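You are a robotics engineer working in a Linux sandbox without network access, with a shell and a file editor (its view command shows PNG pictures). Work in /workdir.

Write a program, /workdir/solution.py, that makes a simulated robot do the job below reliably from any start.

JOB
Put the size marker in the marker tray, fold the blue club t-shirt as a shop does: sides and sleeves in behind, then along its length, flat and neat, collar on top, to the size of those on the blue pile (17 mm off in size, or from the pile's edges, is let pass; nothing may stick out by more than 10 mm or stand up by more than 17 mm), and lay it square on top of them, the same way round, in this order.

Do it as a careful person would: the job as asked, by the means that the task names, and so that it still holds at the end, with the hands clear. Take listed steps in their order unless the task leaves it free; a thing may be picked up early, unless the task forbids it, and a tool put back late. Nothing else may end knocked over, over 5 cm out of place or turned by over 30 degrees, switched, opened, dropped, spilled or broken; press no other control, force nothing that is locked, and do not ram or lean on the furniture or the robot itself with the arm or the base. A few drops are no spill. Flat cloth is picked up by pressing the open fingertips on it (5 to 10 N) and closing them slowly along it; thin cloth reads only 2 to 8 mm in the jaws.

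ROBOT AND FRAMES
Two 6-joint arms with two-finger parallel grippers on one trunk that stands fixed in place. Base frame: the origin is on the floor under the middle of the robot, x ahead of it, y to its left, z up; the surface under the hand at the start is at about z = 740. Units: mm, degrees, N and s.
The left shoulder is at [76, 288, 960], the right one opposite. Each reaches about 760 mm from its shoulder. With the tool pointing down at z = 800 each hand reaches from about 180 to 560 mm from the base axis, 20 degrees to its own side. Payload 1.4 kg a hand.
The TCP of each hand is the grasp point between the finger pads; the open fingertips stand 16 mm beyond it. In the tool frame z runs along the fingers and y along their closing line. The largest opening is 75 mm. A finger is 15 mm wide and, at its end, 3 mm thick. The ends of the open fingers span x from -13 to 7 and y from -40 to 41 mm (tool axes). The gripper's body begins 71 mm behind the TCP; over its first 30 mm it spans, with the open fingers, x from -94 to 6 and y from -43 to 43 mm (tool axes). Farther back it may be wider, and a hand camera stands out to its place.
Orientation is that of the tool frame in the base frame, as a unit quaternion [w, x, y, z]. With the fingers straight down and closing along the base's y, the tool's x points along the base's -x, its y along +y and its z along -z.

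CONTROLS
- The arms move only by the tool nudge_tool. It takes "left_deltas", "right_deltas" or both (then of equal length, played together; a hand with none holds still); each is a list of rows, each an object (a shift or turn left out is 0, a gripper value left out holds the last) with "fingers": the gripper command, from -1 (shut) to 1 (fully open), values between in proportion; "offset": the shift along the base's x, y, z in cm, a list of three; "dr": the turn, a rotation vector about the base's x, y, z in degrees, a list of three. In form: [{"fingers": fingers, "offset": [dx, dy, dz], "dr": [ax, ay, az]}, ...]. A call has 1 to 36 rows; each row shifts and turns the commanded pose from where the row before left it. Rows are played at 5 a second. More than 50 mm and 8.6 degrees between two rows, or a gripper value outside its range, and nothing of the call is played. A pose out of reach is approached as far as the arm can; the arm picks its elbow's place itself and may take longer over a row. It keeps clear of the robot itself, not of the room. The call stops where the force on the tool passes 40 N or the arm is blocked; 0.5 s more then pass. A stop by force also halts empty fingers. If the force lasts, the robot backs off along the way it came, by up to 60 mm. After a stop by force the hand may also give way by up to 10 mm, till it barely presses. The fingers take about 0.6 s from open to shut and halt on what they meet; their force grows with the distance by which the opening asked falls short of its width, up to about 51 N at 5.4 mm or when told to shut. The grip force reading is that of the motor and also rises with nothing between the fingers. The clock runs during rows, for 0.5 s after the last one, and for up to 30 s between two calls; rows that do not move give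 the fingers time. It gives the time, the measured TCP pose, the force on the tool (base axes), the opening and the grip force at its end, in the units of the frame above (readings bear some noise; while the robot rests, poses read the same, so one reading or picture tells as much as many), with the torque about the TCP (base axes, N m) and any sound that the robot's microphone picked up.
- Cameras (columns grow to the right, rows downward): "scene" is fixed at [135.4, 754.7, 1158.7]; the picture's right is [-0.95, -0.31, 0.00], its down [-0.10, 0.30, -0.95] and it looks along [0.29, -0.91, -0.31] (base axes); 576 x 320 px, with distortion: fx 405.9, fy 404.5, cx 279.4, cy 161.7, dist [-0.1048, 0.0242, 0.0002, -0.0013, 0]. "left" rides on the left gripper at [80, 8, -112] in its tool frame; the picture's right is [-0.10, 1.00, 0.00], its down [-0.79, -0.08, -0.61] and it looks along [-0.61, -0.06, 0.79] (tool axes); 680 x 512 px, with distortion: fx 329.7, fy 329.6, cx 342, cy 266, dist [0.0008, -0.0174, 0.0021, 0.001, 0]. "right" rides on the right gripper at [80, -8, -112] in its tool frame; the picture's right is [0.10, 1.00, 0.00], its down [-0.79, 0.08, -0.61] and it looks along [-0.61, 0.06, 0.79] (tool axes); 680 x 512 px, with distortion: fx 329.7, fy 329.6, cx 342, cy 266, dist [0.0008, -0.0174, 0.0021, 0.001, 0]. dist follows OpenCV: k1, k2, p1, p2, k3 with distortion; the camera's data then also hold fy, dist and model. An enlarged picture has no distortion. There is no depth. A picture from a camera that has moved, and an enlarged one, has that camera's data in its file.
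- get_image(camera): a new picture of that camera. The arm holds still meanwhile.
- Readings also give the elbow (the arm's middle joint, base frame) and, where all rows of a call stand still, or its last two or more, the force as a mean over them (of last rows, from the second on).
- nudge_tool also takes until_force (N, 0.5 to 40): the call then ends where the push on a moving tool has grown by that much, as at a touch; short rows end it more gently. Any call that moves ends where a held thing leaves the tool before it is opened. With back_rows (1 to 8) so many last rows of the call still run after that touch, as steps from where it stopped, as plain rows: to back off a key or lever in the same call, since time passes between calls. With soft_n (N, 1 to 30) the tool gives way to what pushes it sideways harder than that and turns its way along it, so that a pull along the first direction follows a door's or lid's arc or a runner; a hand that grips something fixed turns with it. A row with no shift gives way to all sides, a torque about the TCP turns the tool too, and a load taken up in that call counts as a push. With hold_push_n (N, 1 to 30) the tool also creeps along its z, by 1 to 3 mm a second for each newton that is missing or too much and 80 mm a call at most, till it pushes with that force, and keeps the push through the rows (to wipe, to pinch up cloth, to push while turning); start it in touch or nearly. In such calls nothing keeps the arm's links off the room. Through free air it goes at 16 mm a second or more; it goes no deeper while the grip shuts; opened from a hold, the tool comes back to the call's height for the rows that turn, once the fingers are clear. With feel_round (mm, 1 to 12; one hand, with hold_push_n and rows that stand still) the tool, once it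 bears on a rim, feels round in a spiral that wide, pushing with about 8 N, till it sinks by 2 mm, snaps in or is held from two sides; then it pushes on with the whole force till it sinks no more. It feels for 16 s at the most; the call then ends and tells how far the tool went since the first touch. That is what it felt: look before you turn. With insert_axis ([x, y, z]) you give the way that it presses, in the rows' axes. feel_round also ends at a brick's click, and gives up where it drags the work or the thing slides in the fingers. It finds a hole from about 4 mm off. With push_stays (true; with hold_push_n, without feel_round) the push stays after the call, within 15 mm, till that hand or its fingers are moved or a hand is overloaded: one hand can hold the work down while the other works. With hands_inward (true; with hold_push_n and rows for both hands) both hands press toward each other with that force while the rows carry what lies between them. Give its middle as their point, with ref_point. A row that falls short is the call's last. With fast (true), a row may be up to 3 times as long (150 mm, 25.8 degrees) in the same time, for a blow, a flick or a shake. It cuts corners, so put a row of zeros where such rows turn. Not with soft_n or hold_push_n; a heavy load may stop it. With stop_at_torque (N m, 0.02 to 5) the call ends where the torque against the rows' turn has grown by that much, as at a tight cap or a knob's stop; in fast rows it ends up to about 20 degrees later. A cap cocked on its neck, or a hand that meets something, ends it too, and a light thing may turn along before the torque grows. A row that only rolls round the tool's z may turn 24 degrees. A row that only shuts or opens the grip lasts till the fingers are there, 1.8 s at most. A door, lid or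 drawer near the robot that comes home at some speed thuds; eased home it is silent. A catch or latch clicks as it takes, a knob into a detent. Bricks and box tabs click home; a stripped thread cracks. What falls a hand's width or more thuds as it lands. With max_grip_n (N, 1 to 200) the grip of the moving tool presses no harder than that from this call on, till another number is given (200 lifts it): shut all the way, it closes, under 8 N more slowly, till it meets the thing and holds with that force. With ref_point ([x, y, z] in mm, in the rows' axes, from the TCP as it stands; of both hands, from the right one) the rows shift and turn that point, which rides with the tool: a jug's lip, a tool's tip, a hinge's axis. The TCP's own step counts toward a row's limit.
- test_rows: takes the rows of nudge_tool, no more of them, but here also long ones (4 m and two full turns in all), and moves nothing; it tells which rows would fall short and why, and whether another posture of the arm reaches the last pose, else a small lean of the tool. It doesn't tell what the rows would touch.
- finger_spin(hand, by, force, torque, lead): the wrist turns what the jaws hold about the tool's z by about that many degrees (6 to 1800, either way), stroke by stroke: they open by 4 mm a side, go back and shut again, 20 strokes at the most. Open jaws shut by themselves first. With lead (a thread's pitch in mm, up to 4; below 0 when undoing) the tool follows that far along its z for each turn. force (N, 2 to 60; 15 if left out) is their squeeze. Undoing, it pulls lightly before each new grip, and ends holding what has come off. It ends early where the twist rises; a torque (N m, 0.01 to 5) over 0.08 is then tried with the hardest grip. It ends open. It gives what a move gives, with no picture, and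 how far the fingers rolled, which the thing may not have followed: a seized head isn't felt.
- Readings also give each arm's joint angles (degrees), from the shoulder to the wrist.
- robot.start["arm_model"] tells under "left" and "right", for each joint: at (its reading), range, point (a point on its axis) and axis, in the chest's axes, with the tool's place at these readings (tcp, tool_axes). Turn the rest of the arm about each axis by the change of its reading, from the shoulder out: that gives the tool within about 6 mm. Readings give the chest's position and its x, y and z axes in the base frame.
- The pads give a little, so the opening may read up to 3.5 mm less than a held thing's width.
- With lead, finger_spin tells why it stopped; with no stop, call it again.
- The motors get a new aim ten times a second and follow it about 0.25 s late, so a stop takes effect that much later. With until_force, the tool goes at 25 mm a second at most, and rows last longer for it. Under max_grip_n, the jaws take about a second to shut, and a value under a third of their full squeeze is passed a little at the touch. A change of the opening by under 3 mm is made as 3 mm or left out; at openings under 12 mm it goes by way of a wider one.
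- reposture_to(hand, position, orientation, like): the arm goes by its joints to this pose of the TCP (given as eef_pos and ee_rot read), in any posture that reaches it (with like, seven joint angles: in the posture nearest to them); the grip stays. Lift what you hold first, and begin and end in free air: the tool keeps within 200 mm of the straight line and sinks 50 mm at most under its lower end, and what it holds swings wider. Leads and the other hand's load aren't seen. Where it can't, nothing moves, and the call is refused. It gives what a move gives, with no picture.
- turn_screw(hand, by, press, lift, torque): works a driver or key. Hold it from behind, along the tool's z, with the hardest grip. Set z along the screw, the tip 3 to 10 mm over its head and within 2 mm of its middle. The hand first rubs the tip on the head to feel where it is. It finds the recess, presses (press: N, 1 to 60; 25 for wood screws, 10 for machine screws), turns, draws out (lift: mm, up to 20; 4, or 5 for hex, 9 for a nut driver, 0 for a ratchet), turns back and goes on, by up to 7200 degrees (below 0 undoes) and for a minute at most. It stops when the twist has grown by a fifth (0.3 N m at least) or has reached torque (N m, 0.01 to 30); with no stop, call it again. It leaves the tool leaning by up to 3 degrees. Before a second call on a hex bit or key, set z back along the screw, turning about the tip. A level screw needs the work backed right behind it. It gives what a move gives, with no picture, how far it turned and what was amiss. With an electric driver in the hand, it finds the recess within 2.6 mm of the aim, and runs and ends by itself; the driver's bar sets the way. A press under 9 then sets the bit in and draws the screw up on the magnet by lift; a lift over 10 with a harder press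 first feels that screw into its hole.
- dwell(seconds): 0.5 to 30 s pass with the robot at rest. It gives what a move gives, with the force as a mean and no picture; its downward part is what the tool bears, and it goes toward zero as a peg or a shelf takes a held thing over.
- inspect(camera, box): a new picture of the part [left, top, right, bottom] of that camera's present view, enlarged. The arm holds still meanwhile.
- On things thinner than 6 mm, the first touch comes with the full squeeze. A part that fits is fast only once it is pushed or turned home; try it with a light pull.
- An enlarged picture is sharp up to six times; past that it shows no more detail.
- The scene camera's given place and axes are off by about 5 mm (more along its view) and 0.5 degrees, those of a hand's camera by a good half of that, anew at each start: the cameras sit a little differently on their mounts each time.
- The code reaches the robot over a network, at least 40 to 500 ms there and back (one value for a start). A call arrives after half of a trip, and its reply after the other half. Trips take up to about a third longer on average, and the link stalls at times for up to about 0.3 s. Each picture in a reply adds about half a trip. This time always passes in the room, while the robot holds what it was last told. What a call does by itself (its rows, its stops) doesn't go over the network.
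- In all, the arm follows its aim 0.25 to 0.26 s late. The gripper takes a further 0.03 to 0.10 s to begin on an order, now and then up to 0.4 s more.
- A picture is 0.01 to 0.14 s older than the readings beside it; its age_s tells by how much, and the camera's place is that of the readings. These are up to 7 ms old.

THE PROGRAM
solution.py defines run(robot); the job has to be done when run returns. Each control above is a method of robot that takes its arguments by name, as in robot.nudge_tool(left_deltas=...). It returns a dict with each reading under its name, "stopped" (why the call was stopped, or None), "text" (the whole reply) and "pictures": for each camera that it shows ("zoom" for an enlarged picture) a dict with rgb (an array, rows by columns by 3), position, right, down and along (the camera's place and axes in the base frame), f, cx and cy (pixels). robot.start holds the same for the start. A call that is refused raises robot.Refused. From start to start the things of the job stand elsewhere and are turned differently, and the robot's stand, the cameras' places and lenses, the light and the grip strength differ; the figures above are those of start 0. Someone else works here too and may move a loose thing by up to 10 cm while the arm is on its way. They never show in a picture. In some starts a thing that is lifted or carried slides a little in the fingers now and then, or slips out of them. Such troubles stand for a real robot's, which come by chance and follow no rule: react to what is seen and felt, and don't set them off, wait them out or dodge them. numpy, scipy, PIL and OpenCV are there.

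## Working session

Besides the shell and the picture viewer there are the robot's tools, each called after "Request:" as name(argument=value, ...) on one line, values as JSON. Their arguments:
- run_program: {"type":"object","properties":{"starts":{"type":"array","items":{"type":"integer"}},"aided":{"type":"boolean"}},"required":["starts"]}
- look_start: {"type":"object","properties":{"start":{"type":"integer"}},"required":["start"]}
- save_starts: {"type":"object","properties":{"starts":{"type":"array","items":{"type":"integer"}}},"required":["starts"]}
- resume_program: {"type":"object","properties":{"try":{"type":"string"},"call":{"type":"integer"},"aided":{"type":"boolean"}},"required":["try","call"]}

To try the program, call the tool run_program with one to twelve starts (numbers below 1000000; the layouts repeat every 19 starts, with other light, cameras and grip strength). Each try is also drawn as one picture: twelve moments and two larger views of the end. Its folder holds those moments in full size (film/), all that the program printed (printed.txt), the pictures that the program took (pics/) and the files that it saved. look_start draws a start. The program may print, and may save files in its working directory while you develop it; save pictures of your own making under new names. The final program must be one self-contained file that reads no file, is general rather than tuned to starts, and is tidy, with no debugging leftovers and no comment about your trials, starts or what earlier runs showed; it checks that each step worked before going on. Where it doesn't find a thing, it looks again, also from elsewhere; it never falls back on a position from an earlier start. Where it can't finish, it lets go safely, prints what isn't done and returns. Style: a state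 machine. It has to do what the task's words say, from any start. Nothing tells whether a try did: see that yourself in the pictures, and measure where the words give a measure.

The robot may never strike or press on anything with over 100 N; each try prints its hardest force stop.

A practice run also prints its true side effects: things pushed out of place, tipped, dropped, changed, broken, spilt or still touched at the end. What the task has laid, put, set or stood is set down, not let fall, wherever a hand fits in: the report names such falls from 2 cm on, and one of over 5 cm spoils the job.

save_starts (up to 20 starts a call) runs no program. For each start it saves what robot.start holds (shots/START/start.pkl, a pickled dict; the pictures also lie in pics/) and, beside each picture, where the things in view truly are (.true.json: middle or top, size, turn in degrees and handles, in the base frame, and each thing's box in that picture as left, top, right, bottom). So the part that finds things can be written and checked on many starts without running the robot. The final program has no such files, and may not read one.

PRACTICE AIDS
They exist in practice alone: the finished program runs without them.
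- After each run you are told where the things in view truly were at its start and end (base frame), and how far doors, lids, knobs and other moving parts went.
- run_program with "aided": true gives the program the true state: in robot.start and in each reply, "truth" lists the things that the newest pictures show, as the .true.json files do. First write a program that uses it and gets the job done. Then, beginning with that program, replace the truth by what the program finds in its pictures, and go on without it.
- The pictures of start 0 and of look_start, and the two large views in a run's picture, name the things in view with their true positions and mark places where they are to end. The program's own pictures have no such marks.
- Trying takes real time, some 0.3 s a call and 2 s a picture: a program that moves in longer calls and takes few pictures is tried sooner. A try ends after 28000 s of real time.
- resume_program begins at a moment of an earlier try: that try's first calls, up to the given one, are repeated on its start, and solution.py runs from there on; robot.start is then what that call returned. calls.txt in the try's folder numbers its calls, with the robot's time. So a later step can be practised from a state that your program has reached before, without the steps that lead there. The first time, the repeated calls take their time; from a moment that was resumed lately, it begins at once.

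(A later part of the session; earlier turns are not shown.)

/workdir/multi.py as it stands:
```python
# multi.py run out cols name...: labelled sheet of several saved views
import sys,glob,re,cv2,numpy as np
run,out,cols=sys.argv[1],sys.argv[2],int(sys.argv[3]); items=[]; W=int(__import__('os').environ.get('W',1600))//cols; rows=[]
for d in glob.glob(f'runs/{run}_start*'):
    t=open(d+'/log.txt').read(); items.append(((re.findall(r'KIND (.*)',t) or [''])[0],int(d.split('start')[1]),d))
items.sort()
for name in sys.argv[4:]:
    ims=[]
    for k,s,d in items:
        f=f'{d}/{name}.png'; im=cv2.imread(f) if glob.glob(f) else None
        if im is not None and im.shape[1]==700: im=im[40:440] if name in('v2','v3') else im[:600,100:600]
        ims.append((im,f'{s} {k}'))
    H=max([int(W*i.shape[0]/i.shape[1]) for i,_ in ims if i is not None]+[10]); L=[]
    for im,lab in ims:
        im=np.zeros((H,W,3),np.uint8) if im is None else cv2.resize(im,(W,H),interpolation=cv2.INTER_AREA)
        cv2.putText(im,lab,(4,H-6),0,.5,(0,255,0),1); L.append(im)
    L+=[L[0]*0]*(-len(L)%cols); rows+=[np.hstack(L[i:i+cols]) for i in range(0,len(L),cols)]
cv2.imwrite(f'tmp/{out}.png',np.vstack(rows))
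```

```bash
cd /workdir && cat e22.py ops9.py ops10.py
```

```text
def run(robot):
    V=variant(); rig=setup(robot)
    kind,inset,pull,x0=[('D',58,3,0),('E',58,3,12),('D',58,8,0),('E',58,8,12),('D',50,8,0),('E',58,8,30),
                        ('D',62,5,0),('E',50,8,30),('D',58,12,0),('E',58,5,20),('D',50,3,0),('E',62,5,20)][V%12]
    log('KIND',f'{kind} i{inset} p{pull} x{x0}')
    do_marker(rig)
    sh=make_strip(rig,W=92,skew=0,total=162,skew2=1)
    goal=Frame(max(470,rig.edge+255),20,2)
    slide3(rig,[sh.frame,Frame((sh.frame.x+goal.x)/2+20,sh.frame.y-10,30),goal],{'left':np.array((130,35)),'right':np.array((-110,-35))},{'left':-40,'right':-20})
    sh=find(rig,Shirt(goal._replace(yaw=6),sh.folds),749,'v4'); tips(rig,sh.frame,'strip')
    F,half=line_of(sh,-22)
    if kind=='D': onto_pile(rig,F,half-inset,[(10,880,.2),(10,1040,.6)],sh,pull)
    else:
        F=by_neck(rig,halveK2(rig,sh,inset=inset,S0=-22,h=195,pull=pull)); tips(rig,F,'packet')
        c=F.local(rig.mine(np.array(rig.robot.seen['blue club t-shirt']['corners']))); c=c[np.argsort(c[:,0])[:2]].mean(0)
        end_views(rig,F,740,'5'); go(rig,'rest',{h:rest_pose(rig.arms[h]) for h in HANDS})
        onto_pile(rig,F.moved(c[0]-4+x0,c[1]),half-inset,[(90,890,.2),(170,1040,.6)],None,pull,z=752)
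    tips(rig,rig.pile,'end')
    end_views(rig,rig.pile,802,'6')
def merged(rows, n):
    out = []
    for i in range(0, len(rows), n):
        R = np.eye(3)
        for r in rows[i:i+n]: R = turn(r['dr']) @ R
        out.append({'offset': list(np.sum([r['offset'] for r in rows[i:i+n]], 0)), 'dr': list(turn_between(np.eye(3), R))})
    return out
def halveK2(rig, shirt, inset=45, S0=-28, h=190, fwd=30, step=45, fast=0, pull=3):
    F, t, lean = take(rig, shirt, S0, inset); tips(rig, F)
    def at(d, z, pitch=0, p=pull): return pair(rig, F, d, t+p, 745+z, lean, pitch)
    e = fwd-h-12
    run_ways(rig, 'lift', [at(0, 25)], step=20)
    ws = [at(fwd*.5, 110, 4), at(fwd, h, 8), at(fwd-40, h-12, 8), at(fwd-120, h-85, 4), at(e+15, 45)]
    if fast:
        rows = rig.rows_along({k: [w[k] for w in ws] for k in HANDS}, 40); rig.robot.tag = 'fast'
        rig.play({k: merged(rows[k], fast) for k in HANDS}, fast=True)
    else: run_ways(rig, 'swing', ws, step=step)
    run_ways(rig, 'lay', [at(e, 18, 0, 0)], step=16)
    leave(rig, F, e, t, 761, lean)
    return F.moved(e+98)
def tips(rig, F, tag='tips'):
    rig.look('scene'); o = rig.robot.seen['blue club t-shirt']; c = F.local(rig.mine(np.array(o['own_corners']))); n = F.local(rig.mine(np.array(o['neck'])))
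    log(tag, np.round(c.ravel()).astype(int), 'neck', np.round(n).astype(int), 'top', o['top_z'], 'corners', np.round(F.local(rig.mine(np.array(o['corners']))).ravel()).astype(int)); return c[:2, 0].mean()
def halveC(rig, shirt, sp=140, inset=45, w=52, xt=505, short=50, pull=4, step=20, end_pitch=0):
    F, t, lean = take(rig, shirt, sp, inset, w, 12); tips(rig, F); L = 226+sp-20; d0 = xt-F.x; over = 227-sp
    def at(d, z, pitch=0, p=pull): return pair(rig, F, d, t+p, 741+z, lean, pitch)
    run_ways(rig, 'lift', [at(-2, 35), at(d0*.3-10, 150, 8), at(d0-10, 280, 18), at(d0, L+22, 25)], step=26)
    tips(rig, F.moved(d0), 'hang'); side_view(rig, F.moved(d0), 's4a', 830)
    H = L-170
    run_ways(rig, 'lay', [at(d0-30, L-8, 22), at(d0-90, L-55, 14), at(d0-175, L-135, 6), at(d0-215, H, 0)], step=step)
    hem = d0+tips(rig, F.moved(d0), 'laid'); side_view(rig, F.moved(d0-120), 's4b', 790)
    if not -70 < hem-d0 < 40: hem = d0-20
    e = hem+short-over-20; xf = hem-165
    run_ways(rig, 'fold', [at(xf-10, H, 0), at(xf+(e-xf)*.4, H*.88, end_pitch*.4), at(xf+(e-xf)*.8, H*.55, end_pitch*.8), at(e+8, 65, end_pitch), at(e+6, 45, end_pitch), at(e, 28, end_pitch*.5, 0)], step=16)
    tips(rig, F.moved(e), 'down'); side_view(rig, F.moved(e-30), 's4c', 770)
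    rig.robot.tag = 'open'; rig.play(each(lambda h, m: [{'fingers': finger_command(w*.8)}] * 2))
    run_ways(rig, 'off', [at(e+4, 55, 0, 6), at(e+4, 120, 0, 25)], step=15)
    return F.moved(e+20+over-114)
def posed(F, d, t, z, v):
    return {h: Pose(F.at(d, m*t, z), turn(v[3*i+2]*UP)@turn(v[3*i]*toward(F.yaw-90))@tool_axes(F.yaw-m*90, v[3*i+1], F.yaw-m*90)) for i, (h, m) in enumerate(zip(HANDS, (1, -1)))}
def angles(rig, F, d, t, z, v0, start=None):
    def faults(v):
        P = posed(F, d, t, z, v); B = {h: rig.arms[h].balls(P[h]) for h in HANDS}; out = []
        for h in HANDS: out += [5-rig.arms[h].solve(P[h])[1], (20-gap_to_stand(B[h]))/3, (rig.wall+12-(B[h][:, 1]-B[h][:, 3]).min())/3]
        return np.maximum(out+[(12-gap_between(*B.values()))/3], 0)
    v0 = np.array(v0, float)
    if not faults(v0).any(): return v0
    v = optimize.least_squares(lambda v: np.r_[(v-v0)/np.array([25, 12, 6]*2), faults(v)], v0 if start is None else start, x_scale=10, max_nfev=40, xtol=1e-3, ftol=1e-3).x
    if faults(v).max() > 1.5: log('     FAULT', d, z, v, faults(v))
    return v
def take2(rig, F, t, v, w, push, shirt=None, z=750):
    W = {h: w for h in HANDS}; P = posed(F, 0, t, z, angles(rig, F, 0, t, z, v))
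    if shirt: aim(rig, shirt, P, W, 749)
    else: descend(rig, P, W)
    nip2(rig, W, push); l, r = rig.pose('left').tip, rig.pose('right').tip; log('span', 2*t, np.linalg.norm(l-r), 'moved', F.local(l), F.local(r))
    if min(rig.opening(h) for h in HANDS) < 1.3: raise Trouble('missed')
    return Frame(*((l+r)/2)[:2], F.yaw)
def onto_pile(rig, F, t, lift, shirt=None, pull=3, w=40, push=10, z=750):
    pile = rig.pile; far = angles(rig, pile, 112, t+pull, 1040, [0, 36, 0]*2, np.array([25, 42, 0, 10, 30, 0.])); lean = far*[0, 1, 0, 0, 1, 0]; log('far', far)
    F = take2(rig, F, t, (lean+[0, 36, 0]*2)/2, w, push, shirt, z)
    def at(G, d, z, k, p=pull): return posed(G, d, t+p, z, angles(rig, G, d, t+p, z, lean+k*(far-lean)))
    run_ways(rig, 'lift', [posed(F, 0, t+pull, 772, angles(rig, F, 0, t+pull, 772, (lean+[0, 36, 0]*2)/2))]+[at(F, d, z, k) for d, z, k in lift], step=24); tips(rig, F, 'hang'); side_view(rig, F.moved(lift[-1][0]), 's6a', 900)
    run_ways(rig, 'over', [at(pile.moved(0, 130), 112, 1040, .8), at(pile, 112, 1040, 1)], step=20); rig.look('scene')
    run_ways(rig, 'lay', [at(pile, d, z, k) for d, z, k in [(95, 1005, .85), (45, 975, .6), (-20, 915, .35), (-75, 858, .1), (-94, 835, 0)]]+[at(pile, -103, 822, 0, 0)], step=16)
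    rig.robot.tag = 'open'; rig.play(each(lambda h, m: [{'fingers': finger_command(26)}] * 2))
    run_ways(rig, 'off', [at(pile, -108, 852, 0, 4), at(pile, -100, 915, 0, 10)], step=15)
def top_view(rig, F, name, z=760, R=170):
    hand = 'right'; go(rig, 'look', {'left': rest_pose(rig.arms['left'])})
    go(rig, 'look', {hand: look_pose(rig.arms[hand], F.at(0, 0, z), min(z+290, 1090), 10)}, openings={hand: 75}); v = rig.look(hand)
    im = plan_view([v], F, (-R, R), (-R, R), z, .6); c = int(R / .6); a, b = int(114.5 / .6), int(94.5 / .6); cv2.rectangle(im, (c - b, c - a), (c + b, c + a), (255, 255, 0), 1)
    cv2.imwrite(name + '.png', im[..., ::-1]); return v
```

View /workdir/tmp/a.png

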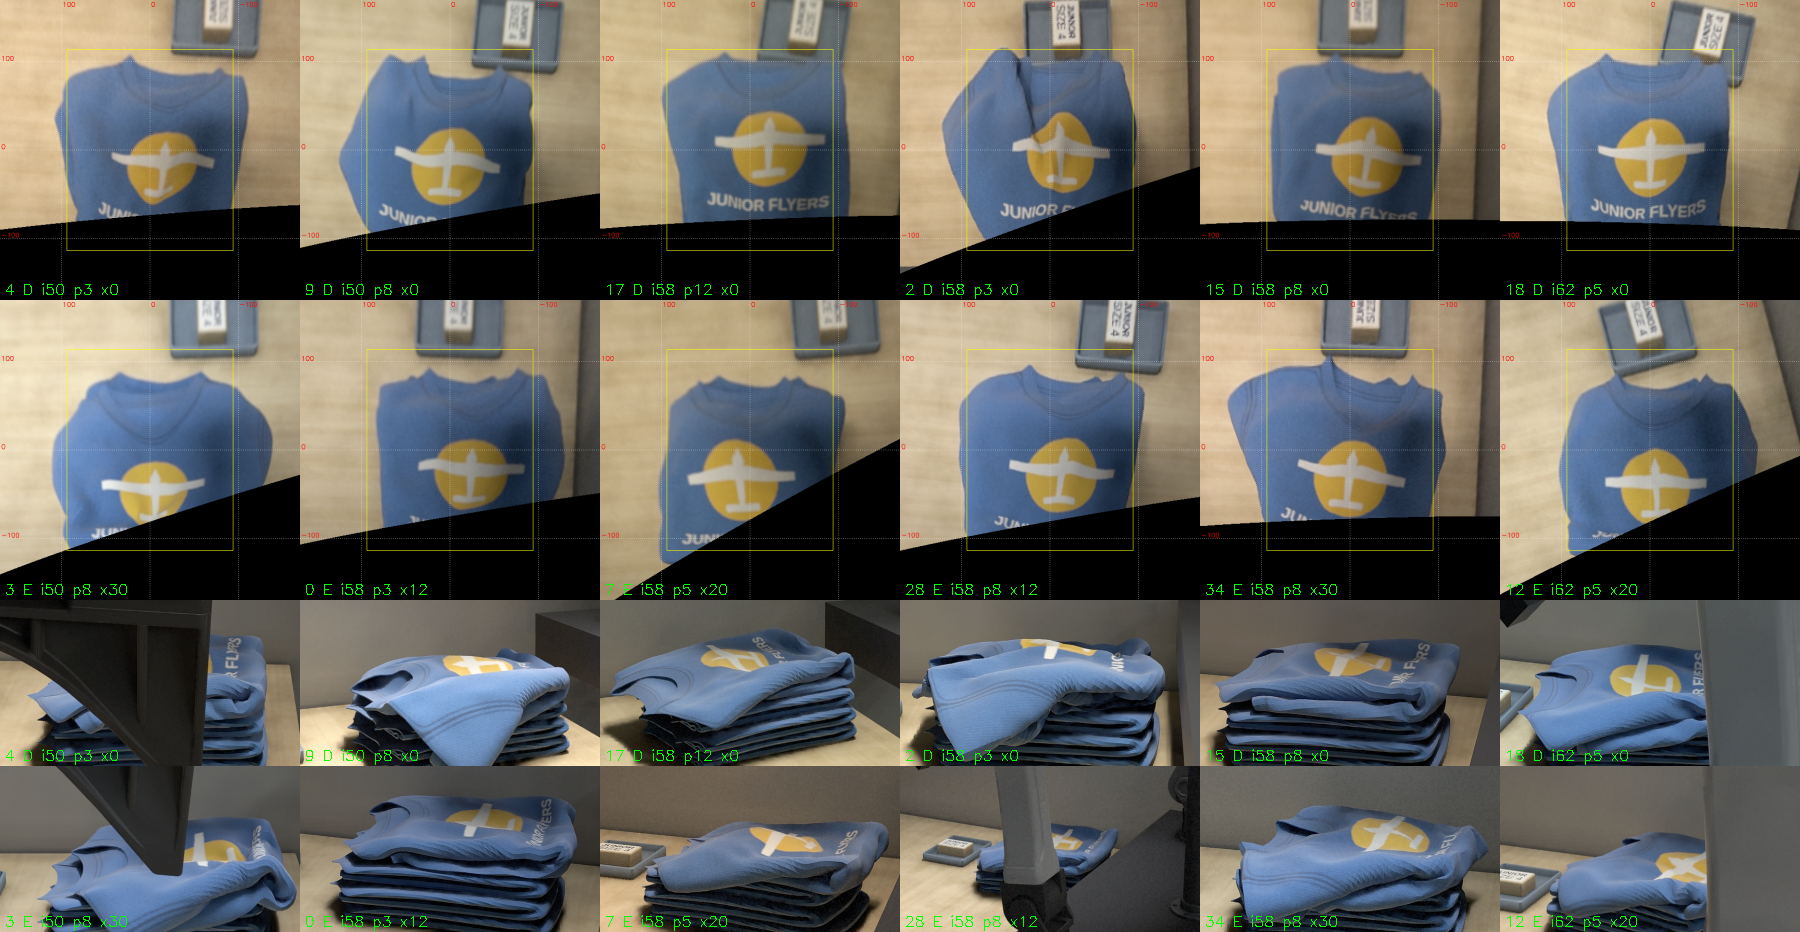

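```bash
cd /workdir
W=1800 python3 multi.py 026 a 4 s6a; ls runs/026_start15 runs/026_start15/pics | head -80; cat ops5.py ops6.py ops4.py ops7.py
```

```text
runs/026_start15:
calls.txt
film
film.png
log.txt
pics
printed.txt
s6.png
s6a.png
solution.py
v1.png
v2.png
v3.png
v4.png
v6.png

runs/026_start15/pics:
000_left.json
000_left.png
000_right.json
000_right.png
000_scene.json
000_scene.png
001_scene.json
001_scene.png
002_scene.json
002_scene.png
021_left.json
021_left.png
022_right.json
022_right.png
025_left.json
025_left.png
026_right.json
026_right.png
039_left.json
039_left.png
040_right.json
040_right.png
042_left.json
042_left.png
043_right.json
043_right.png
056_left.json
056_left.png
057_right.json
057_right.png
067_left.json
067_left.png
068_right.json
068_right.png
069_scene.json
069_scene.png
071_left.json
071_left.png
072_right.json
072_right.png
079_scene.json
079_scene.png
080_scene.json
080_scene.png
081_zoom.json
081_zoom.png
083_scene.json
083_scene.png
088_scene.json
088_scene.png
093_right.json
093_right.png
094_zoom.json
094_zoom.png
import json
from scipy import optimize
def setup(robot):
    rig=begin(robot); S=calibrated(rig); L=layout(S)
    things=[o for c in ['scene','left','right'] for o in json.load(open(f'/workdir/shots/{L}/pics/000_{c}.true.json'))['things']]
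    T=shirt_truth([o for o in things if o['name']=='blue club t-shirt'][0])
    rig.mine=lambda p: S.world(T.local(np.array(p,float))); rig.dyaw=S.yaw-T.yaw
    rig.frame_of=lambda o: Frame(*rig.mine(o['centre']),o['yaw']+90+rig.dyaw)
    rig.S,rig.L,rig.edge,rig.left_edge=S,L,TRAYS[L][0]-380,TRAYS[L][1]+775
    rig.pile=rig.frame_of(max([o for o in things if o['name']=='folded club t-shirt'],key=lambda o:o['centre'][2]))
    rig.wall=rig.mine((330,TRAYS[L][1]-175))[1]; rig.tray=Frame(*rig.mine(TRAYS[L]),0)
    for o in things: rig.robot.seen.setdefault(o['name'],o)
    return rig
def do_marker(rig):
    rig.look('scene'); marker_to_tray(rig,rig.frame_of(rig.robot.seen['size marker']),rig.tray)
def nip2(rig, widths, push=8):
    pinch(rig, widths, push, 4, 7, axis=True)
    if rig.state['stopped']: rig.robot.tag='reclose'; rig.play({h: [{'fingers': -1}] for h in widths})
def outward(arm, tip, axes, spare=5):
    return pitched(arm, tip, axes, bearing(np.array(tip)-arm.base), 0, spare)
def eased(rig, wanted, spare=6, gap=14):
    """The poses nearest in turn to those wanted that the arms can take side by side."""
    hands = list(wanted)
    def poses(v): return {h: Pose(wanted[h].tip, turn(v[3*i:3*i+3]) @ wanted[h].axes) for i, h in enumerate(hands)}
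    def faults(v):
        P = poses(v); B = {h: rig.arms[h].balls(P[h]) for h in hands}; out = []
        for h in hands:
            out += [spare - rig.arms[h].solve(P[h])[1], (20 - gap_to_stand(B[h])) / 3, (rig.wall + 15 - (B[h][:, 1] - B[h][:, 3]).min()) / 3]
        if len(hands) == 2: out.append((gap - gap_between(*B.values())) / 3)
        return np.maximum(out, 0)
    v = np.zeros(3 * len(hands))
    if faults(v).any(): v = optimize.least_squares(lambda v: np.r_[v / 12, faults(v)], v, x_scale=10, max_nfev=30, xtol=1e-3, ftol=1e-3).x
    if np.abs(v).max() > 8: log('     eased', v, faults(v).max().round(1))
    return poses(v)
def end_views(rig, F, z, name):
    go(rig, 'look', {'left': rest_pose(rig.arms['left'])})
    top_view(rig, F, 'v'+name, z+20); side_view(rig, F, 's'+name, z+10)
def carry2(rig, F, pile, kind, half=98, push=10):
    xp, t, w, along = {1: (48, half-32, 52, 1), 2: (70, half-26, 56, 1), 3: (62, half-35, 50, 0), 4: (62, half-19, 50, 0), 6: (0, half-25, 50, 0)}[kind]
    def at(G, d, z, pitch, t):
        def one(h, m):
            axes = tool_axes(G.yaw-m*90, 22, G.yaw-m*90) if along else tool_axes(G.yaw, 4, G.yaw-m*90)
            return Pose(G.at(d, m*t, z), turn(pitch*toward(G.yaw-90))@axes)
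        return eased(rig, each(one))
    P = at(F, xp, 755, 0, t); descend(rig, P, {h: w for h in HANDS}); nip2(rig, {h: w for h in HANDS}, push)
    t = np.linalg.norm(rig.pose('left').tip-rig.pose('right').tip)/2+2; L = xp+114-(20 if along else 0); top = 802; log('span', 2*t); x0 = -102
    if kind == 6:
        run_ways(rig, 'lift', [at(F, 0, 800, 0, t), at(F, 0, 930, 0, t)], step=18); rig.look('scene')
        run_ways(rig, 'lay', [at(pile, 30, 930, 0, t), at(pile, 0, 822, 0, t)], step=15); end = 0
    else:
        pitch = 20 if along else 40; end = xp
        run_ways(rig, 'lift', [at(F, xp-4, 785, 4, t), at(F, xp-55, 870, pitch*.6, t), at(F, -95, top+L+30, pitch, t)], step=18); rig.look('scene')
        run_ways(rig, 'over', [at(pile, x0, top+L+30, pitch, t), at(pile, x0, top+L+8, pitch, t)], step=18); rig.look('scene')
        run_ways(rig, 'lay', [at(pile, x0+L*np.sin(a)*k, top+18+(L-14)*np.cos(a)*k, pitch*np.cos(a), t) for a, k in zip(np.radians([20, 45, 70]), (.97, .95, .95))]+[at(pile, end, top+20, 0, t-2)], step=14)
    rig.robot.tag = 'open'; rig.play(each(lambda h, m: [{'fingers': finger_command(w*.7)}] * 2))
    run_ways(rig, 'off', [at(pile, end+(8 if kind == 2 else 0), top+45, 0, t+(6 if kind in (4, 6) else 0)), at(pile, end, top+110, 0, t+10)], step=15)
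def pair(rig, F, d, t, z, lean, pitch=0):
    return eased(rig, each(lambda h, m: Pose(F.at(d, m*t, z), turn(pitch*toward(F.yaw-90)) @ tool_axes(F.yaw-m*90, lean, F.yaw-m*90))))
def line_of(shirt, s):
    (a1, w1), (a2, w2) = shirt.folds[:2]; t1 = (w1 - s*np.cos(np.radians(a1)))/np.sin(np.radians(a1)); t2 = (w2 - s*np.cos(np.radians(a2)))/np.sin(np.radians(a2))
    return shirt.frame.moved(s, (t1+t2)/2, (a1+a2)/2), (t1-t2)/2
def take(rig, shirt, s, inset, w=40, push=10):
    F, half = line_of(shirt, s); t = half-inset; lean = np.interp(t, [35, 50, 70], [38, 30, 20]); W = {h: w for h in HANDS}
    aim(rig, shirt, pair(rig, F, 0, t, 750, lean), W, 749); nip2(rig, W, push)
    l, r = rig.pose('left').tip, rig.pose('right').tip; log('span', 2*t, np.linalg.norm(l-r))
    if min(rig.opening(h) for h in HANDS) < 1.3: raise Trouble('missed')
    return Frame(*((l+r)/2)[:2], F.yaw), max(t, np.linalg.norm(l-r)/2), lean
def leave(rig, F, d, t, z, lean, w=26, back=8):
    rig.robot.tag = 'open'; rig.play(each(lambda h, m: [{'fingers': finger_command(w)}] * 2))
    run_ways(rig, 'off', [pair(rig, F, d-back, t+8, z+28, lean), pair(rig, F, d-back, t+25, z+80, lean)], step=15)
def halveK(rig, shirt, inset=45, S0=-10, h=240, fwd=45):
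    F, t, lean = take(rig, shirt, S0, inset)
    def at(d, z, pitch=0, p=1.5): return pair(rig, F, d, t+p, 745+z, lean, pitch)
    run_ways(rig, 'lift', [at(0, 30), at(fwd*.45, 120, 8), at(fwd, h, 16)], step=20); rig.look('scene')
    run_ways(rig, 'lay', [at(fwd-30, h-30, 14), at(fwd-135, 105, 6), at(fwd-195, 40), at(fwd-215, 16, 0, 0)], step=16)
    leave(rig, F, fwd-215, t, 761, lean)
    return F.moved(fwd-215+98)
def halveB(rig, shirt, sp=105, inset=42, fwd=-40):
    F, t, lean = take(rig, shirt, sp, inset, 44, 12); H = 226+sp; h1 = 227-sp+30; G = F.moved(fwd-105)
    def at(d, z, pitch=0, p=1.5): return pair(rig, G, d, t+p, 745+z, lean, pitch)
    run_ways(rig, 'lift', [at(105-fwd, 30), at(105-fwd*.3, 150, 12), at(112, H+12, 25)], step=22); rig.look('scene')
    run_ways(rig, 'lay', [at(80, H-35, 20), at(-45, h1+20, 5), at(-30, h1), at(88, h1, 10)], step=18); rig.look('scene')
    run_ways(rig, 'lay', [at(75, h1-35, 8), at(sp-113+25, 62), at(sp-113, 34, 0, 0)], step=14); rig.look('scene')
    leave(rig, G, sp-113, t, 779, lean, 44, 0)
    return G
def halveT(rig, shirt, inset=35, L1=85):
    F, t, lean = take(rig, shirt, -226+L1, inset)
    def at(d, z, pitch=0, p=1.5): return pair(rig, F, d, t+p, 745+z, lean, pitch)
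    run_ways(rig, 'tuck', [at(0, 30), at(25, L1+12), at(5, L1-15), at(-45, 40), at(-62, 16, 0, 0)], step=16)
    leave(rig, F, -62, t, 761, lean); rig.look('scene')
    n = rig.mine(rig.robot.seen['blue club t-shirt']['neck']); shirt = Shirt(shirt.frame.moved(*(shirt.frame.local(n)-[211, 0])), shirt.folds); side_view(rig, shirt.frame.moved(-60), 's4')
    hem = shirt.frame.local(rig.mine(np.array(rig.robot.seen['blue club t-shirt']['own_corners'])[:2])); log('hem', hem.ravel())
    F, t, lean = take(rig, shirt, -10, inset); e = hem[:, 0].mean()+10-205
    run_ways(rig, 'roll', [at(-5, 30), at(-60, 100), at(e+125, 125), at(e+80, 95)], step=16); rig.look('scene')
    run_ways(rig, 'roll', [at(e+20, 40), at(e, 16, 0, 0)], step=14)
    leave(rig, F, e, t, 761, lean)
    return F.moved(e+98)
def slide3(rig, frames, spots, facing, z0=746, push=4, step=12, stretch=5):
    u = np.subtract(spots['left'], spots['right']); u = u/np.linalg.norm(u)*stretch/2
    def at(F, k):
        def one(h, m):
            p = F.at(*(spots[h]+m*u*k), z0); f = F.yaw+facing[h]; b = bearing(p-rig.arms[h].base)
            return rig.arms[h].reaching(p, f, heading=f if abs(wrapped(f-b)) < 90 else f+180, spare=10)
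        return each(one)
    descend(rig, at(frames[0], 0), {h: 40 for h in HANDS}, last=1); ws = []
    for a, b in zip(frames, frames[1:]): ws += [Frame(*(np.array(a)+t*(np.array(b)-a))) for t in np.linspace(0, 1, 5)[1:]]
    ws = [at(F, (i+1)/len(ws)) for i, F in enumerate(ws)]; ways = {h: [w[h] for w in ws] for h in HANDS}; log('   check', check(rig, ways))
    rows = rig.rows_along(ways, step); rig.robot.tag = 'slide'
    rig.play({h: [STILL]*6+rows[h]+[STILL] for h in rows}, hold_push_n=push, insert_axis=[0, 0, -1])
    log('   slid', *[rig.pose(h).tip-ws[-1][h].tip for h in HANDS])
    go(rig, 'up', {h: lifted(rig.pose(h), 40) for h in spots}, step=20)
def make_strip(rig, W=86, skew=1.5, total=168, skew2=-2):
    go(rig,'rest',{h:rest_pose(rig.arms[h]) for h in HANDS})
    goal=Frame(rig.edge+275,min(max(rig.pile.y+95+290,80),rig.left_edge-270),90)
    slide3(rig,[rig.S,goal],{'left':np.array((150,100)),'right':np.array((-170,-110))},{'left':-40,'right':-20},743,stretch=8)
    sh=find(rig,Shirt(goal._replace(yaw=85),[]),743,'v1')
    sh=under(rig,sh,1,W,drag=sh.frame.at(0,W)[0]-max(295,rig.edge+70),skew=skew)
    sh=find(rig,sh,747,'v2')
    sh=under(rig,sh,-1,total-sh.folds[0][1],h=168,skew=sh.folds[0][0]-90+skew2)
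    return find(rig,sh,749,'v3')
def top_view(rig, F, name, z=760, R=170):
    hand = 'right'; go(rig, 'look', {'left': rest_pose(rig.arms['left'])}); T = F.at(0, 0, z); best = None
    for f in (bearing(T - rig.arms[hand].base), 0):
        for H in (960, 930, 900):
            axes = tool_axes(f, 0, f); cam = np.r_[T[:2] - 35 * toward(f)[:2], H + 128]; P = Pose(cam - axes @ ([80, 0, -112] - TIP), axes)
            if best is None and rig.arms[hand].solve(P)[1] > 3: best = P
    go(rig, 'look', {hand: watch_pose(rig.arms[hand], T, 0, 1000)}, openings={hand: 75}); v = rig.look(hand)
    im = plan_view([v], F, (-R, R), (-R, R), z, .6); c = int(R / .6); a, b = int(114.5 / .6), int(94.5 / .6); cv2.rectangle(im, (c - b, c - a), (c + b, c + a), (255, 255, 0), 1)
    cv2.imwrite(name + '.png', im[..., ::-1]); return v
def side_view(rig, F, name, z=760):
    v = rig.sv = getattr(rig, 'sv', None) or rig.look('scene'); u = v.project(np.array([F.at(a, b, z) for a in (-135, 135) for b in (-110, 110)])); c = u.mean(0); half = max(np.ptp(u[:, 0]) / 2, 48)
    x, y = np.clip(c[0], half, 576 - half), np.clip(c[1], half * .56, 320 - half * .56)
    p = rig.robot.inspect(camera='scene', box=[int(x - half), int(y - half * .55), int(x + half), int(y + half * .55)])
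    if p: cv2.imwrite(name + '.png', (255 * (p['pictures']['zoom']['rgb'][..., ::-1] / 255.) ** .7).astype(np.uint8))
def halve2(rig, shirt, w=40, inset=35, S0=-8, h=245, pull=5, push=10, leans=(30, 30), drag=0, fwd=45, tilt=24, step=20, lay=16, end=12):
    (a1, w1), (a2, w2) = shirt.folds[:2]; F = shirt.frame.moved(S0, (w1 - w2) / 2, (a1 + a2) / 2); half = (w1 + w2) / 2 - inset
    def at(d, z, p=pull, t=0): return each(lambda h, m: on_table(Pose(F.at(d, m * (half + p / 2), 745 + z), turn(t * toward(F.yaw - 90)) @ tool_axes(F.yaw - m * 90, leans[m < 0], F.yaw - m * 90))))
    grab(rig, shirt, at(0, 0, 0), w, 749, push)
    run_ways(rig, 'lift', [at(0, 30), at(fwd * .45, 120, t=tilt * .4), at(fwd, h, t=tilt)], step=step); rig.look('scene')
    run_ways(rig, 'lay', [at(fwd - 30, h - 30, t=tilt * .8), at(fwd - 135, 105, t=8), at(fwd - 195 - drag, 35), at(fwd - 215 - drag, end, 0)], step=lay)
    rig.robot.tag = 'open'; rig.play(each(lambda h, m: [{'fingers': finger_command(26)}] * 2))
    run_ways(rig, 'off', [at(fwd - 223 - drag, 40, 0), at(fwd - 225 - drag, 90, 0)], step=15)
    return Frame(*F.at(fwd - 215 - drag + 103, 0)[:2], F.yaw)
def look_pose(arm, target, height=1000.0, off=15.0):
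    """A pose from which the hand camera looks nearly straight down on the target."""
    way = bearing(target - arm.base); best = (np.inf, None)
    for spin in (0, 25, -25, 50, -50, 75, -75):
        for lean in (0, -8, 8, -16, 16, 24):
            for z in (height, height - 40):
                axes = tool_axes(way + spin, lean, way + spin); mount = axes @ ([80, 0, -112] - TIP); up = z + mount[2] - target[2]
                pose = Pose(target - up * np.tan(np.radians(off + lean)) * toward(way + spin) + up * UP - mount, axes)
                cost = abs(spin) / 25 + abs(lean) / 8 + (height - z) / 20 + 3 * max(0, 9 - arm.solve(pose)[1])
                best = min(best, (cost, pose), key=lambda item: item[0])
    return best[1]
def top_view(rig, F, name, z=760, R=170):
    hand = 'right'; go(rig, 'look', {'left': rest_pose(rig.arms['left'])})
    go(rig, 'look', {hand: look_pose(rig.arms[hand], F.at(0, 0, z), z+250)}, openings={hand: 75}); v = rig.look(hand)
    im = plan_view([v], F, (-R, R), (-R, R), z, .6); c = int(R / .6); a, b = int(114.5 / .6), int(94.5 / .6); cv2.rectangle(im, (c - b, c - a), (c + b, c + a), (255, 255, 0), 1)
    cv2.imwrite(name + '.png', im[..., ::-1]); return v
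def halveR(rig, shirt, h=150, fwd=40, step=14, inset=35, S0=-10, more=0):
    F, t, lean = take(rig, shirt, S0, inset); Lh = 226+S0-8
    def at(d, z, pitch=0, p=1.5): return pair(rig, F, d, t+p, 745+z, lean, pitch)
    foot = fwd-(Lh-h)-.3*h-more; a0 = np.arcsin(h/Lh)
    run_ways(rig, 'lift', [at(0, 30), at(fwd*.4, h*.6, 6), at(fwd, h, 14)], step=20)
    rig.look('scene'); side_view(rig, F.moved(-20), 's4a', 800)
    arc = [at(foot-Lh*np.cos(a), max(Lh*np.sin(a), 16), 8*a/a0, 1.5*(a > 0)) for a in (a0, a0*.6, a0*.25, 0)]
    run_ways(rig, 'roll', arc, step=step); e = foot-Lh
    leave(rig, F, e, t, 761, lean)
    return F.moved(e+98)
def by_neck(rig, F):
    rig.look('scene'); n = rig.mine(rig.robot.seen['blue club t-shirt']['neck']); G = F.moved(*(F.local(n)-[98, 0])); log('packet', np.array(G), F.local(n))
    return G if np.hypot(G.x-F.x, G.y-F.y) < 90 else F
def corners(rig, F, d, t, z, delta, lean, pitch=0):
    return eased(rig, each(lambda h, m: Pose(F.at(d, m*t, z), turn(pitch*toward(F.yaw-90)) @ tool_axes(F.yaw+m*(delta-90), lean, F.yaw+m*(delta-90)))))
def hem_of(rig, F):
    rig.look('scene'); c = F.local(rig.mine(np.array(rig.robot.seen['blue club t-shirt']['own_corners']))); log('tips', c.ravel()); return c[:2, 0].mean()
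def halveS(rig, shirt, delta=45, a=24, b=24, w=44, push=10, step=18):
    sp = 205-a; F, half = line_of(shirt, sp); t = half-b; W = {h: w for h in HANDS}
    lean = next(l for l in range(26, 60, 2) if all(rig.arms[h].solve(Pose(F.at(0, m*t, 760), tool_axes(F.yaw+m*(delta-90), l, F.yaw+m*(delta-90))))[1] > 8 for h, m in zip(HANDS, (1, -1)))); log('lean', lean)
    aim(rig, shirt, corners(rig, F, 0, t, 749, delta, lean), W, 748); nip2(rig, W, push)
    l, r = rig.pose('left').tip, rig.pose('right').tip; log('span', 2*t, np.linalg.norm(l-r))
    if min(rig.opening(h) for h in HANDS) < 1.3: raise Trouble('missed')
    F = Frame(*((l+r)/2)[:2], F.yaw); t = max(t, np.linalg.norm(l-r)/2); L = 226+sp-6; xt = 505-F.x
    def at(d, z, pitch=0, p=1.5): return corners(rig, F, d, t+p, 741+z, delta, lean, pitch)
    run_ways(rig, 'lift', [at(-2, 35), at(xt*.25, 150, 5), at(xt*.65, 300, 15), at(xt, L+25, 25)], step=24)
    hem_of(rig, F); side_view(rig, F.moved(xt), 's4a', 830)
    run_ways(rig, 'lay', [at(xt-25, L-5, 22), at(xt-85, L-50, 14), at(xt-160, L-115, 6), at(xt-250, 200, 0)], step=step)
    hem = hem_of(rig, F); log('hem', hem-xt); side_view(rig, F.moved(xt-120), 's4b', 790)
    if not -70 < hem-xt < 40: hem = xt-20
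    e = hem-(208-sp); R = sp+8; xf = e-R
    run_ways(rig, 'fold', [at(xf+R*np.sin(k)*q, 22+(R-8)*np.cos(k)*q, 0) for k, q in zip(np.radians([10, 35, 60, 78]), (.97, .95, .96, .98))]+[at(e, 20, 0, 0)], step=step)
    rig.robot.tag = 'open'; rig.play(each(lambda h, m: [{'fingers': finger_command(w*.65)}] * 2))
    run_ways(rig, 'off', [at(e+4, 45, 0, 4), at(e, 110, 0, 15)], step=15)
    return F.moved(e+227-sp-114)
```

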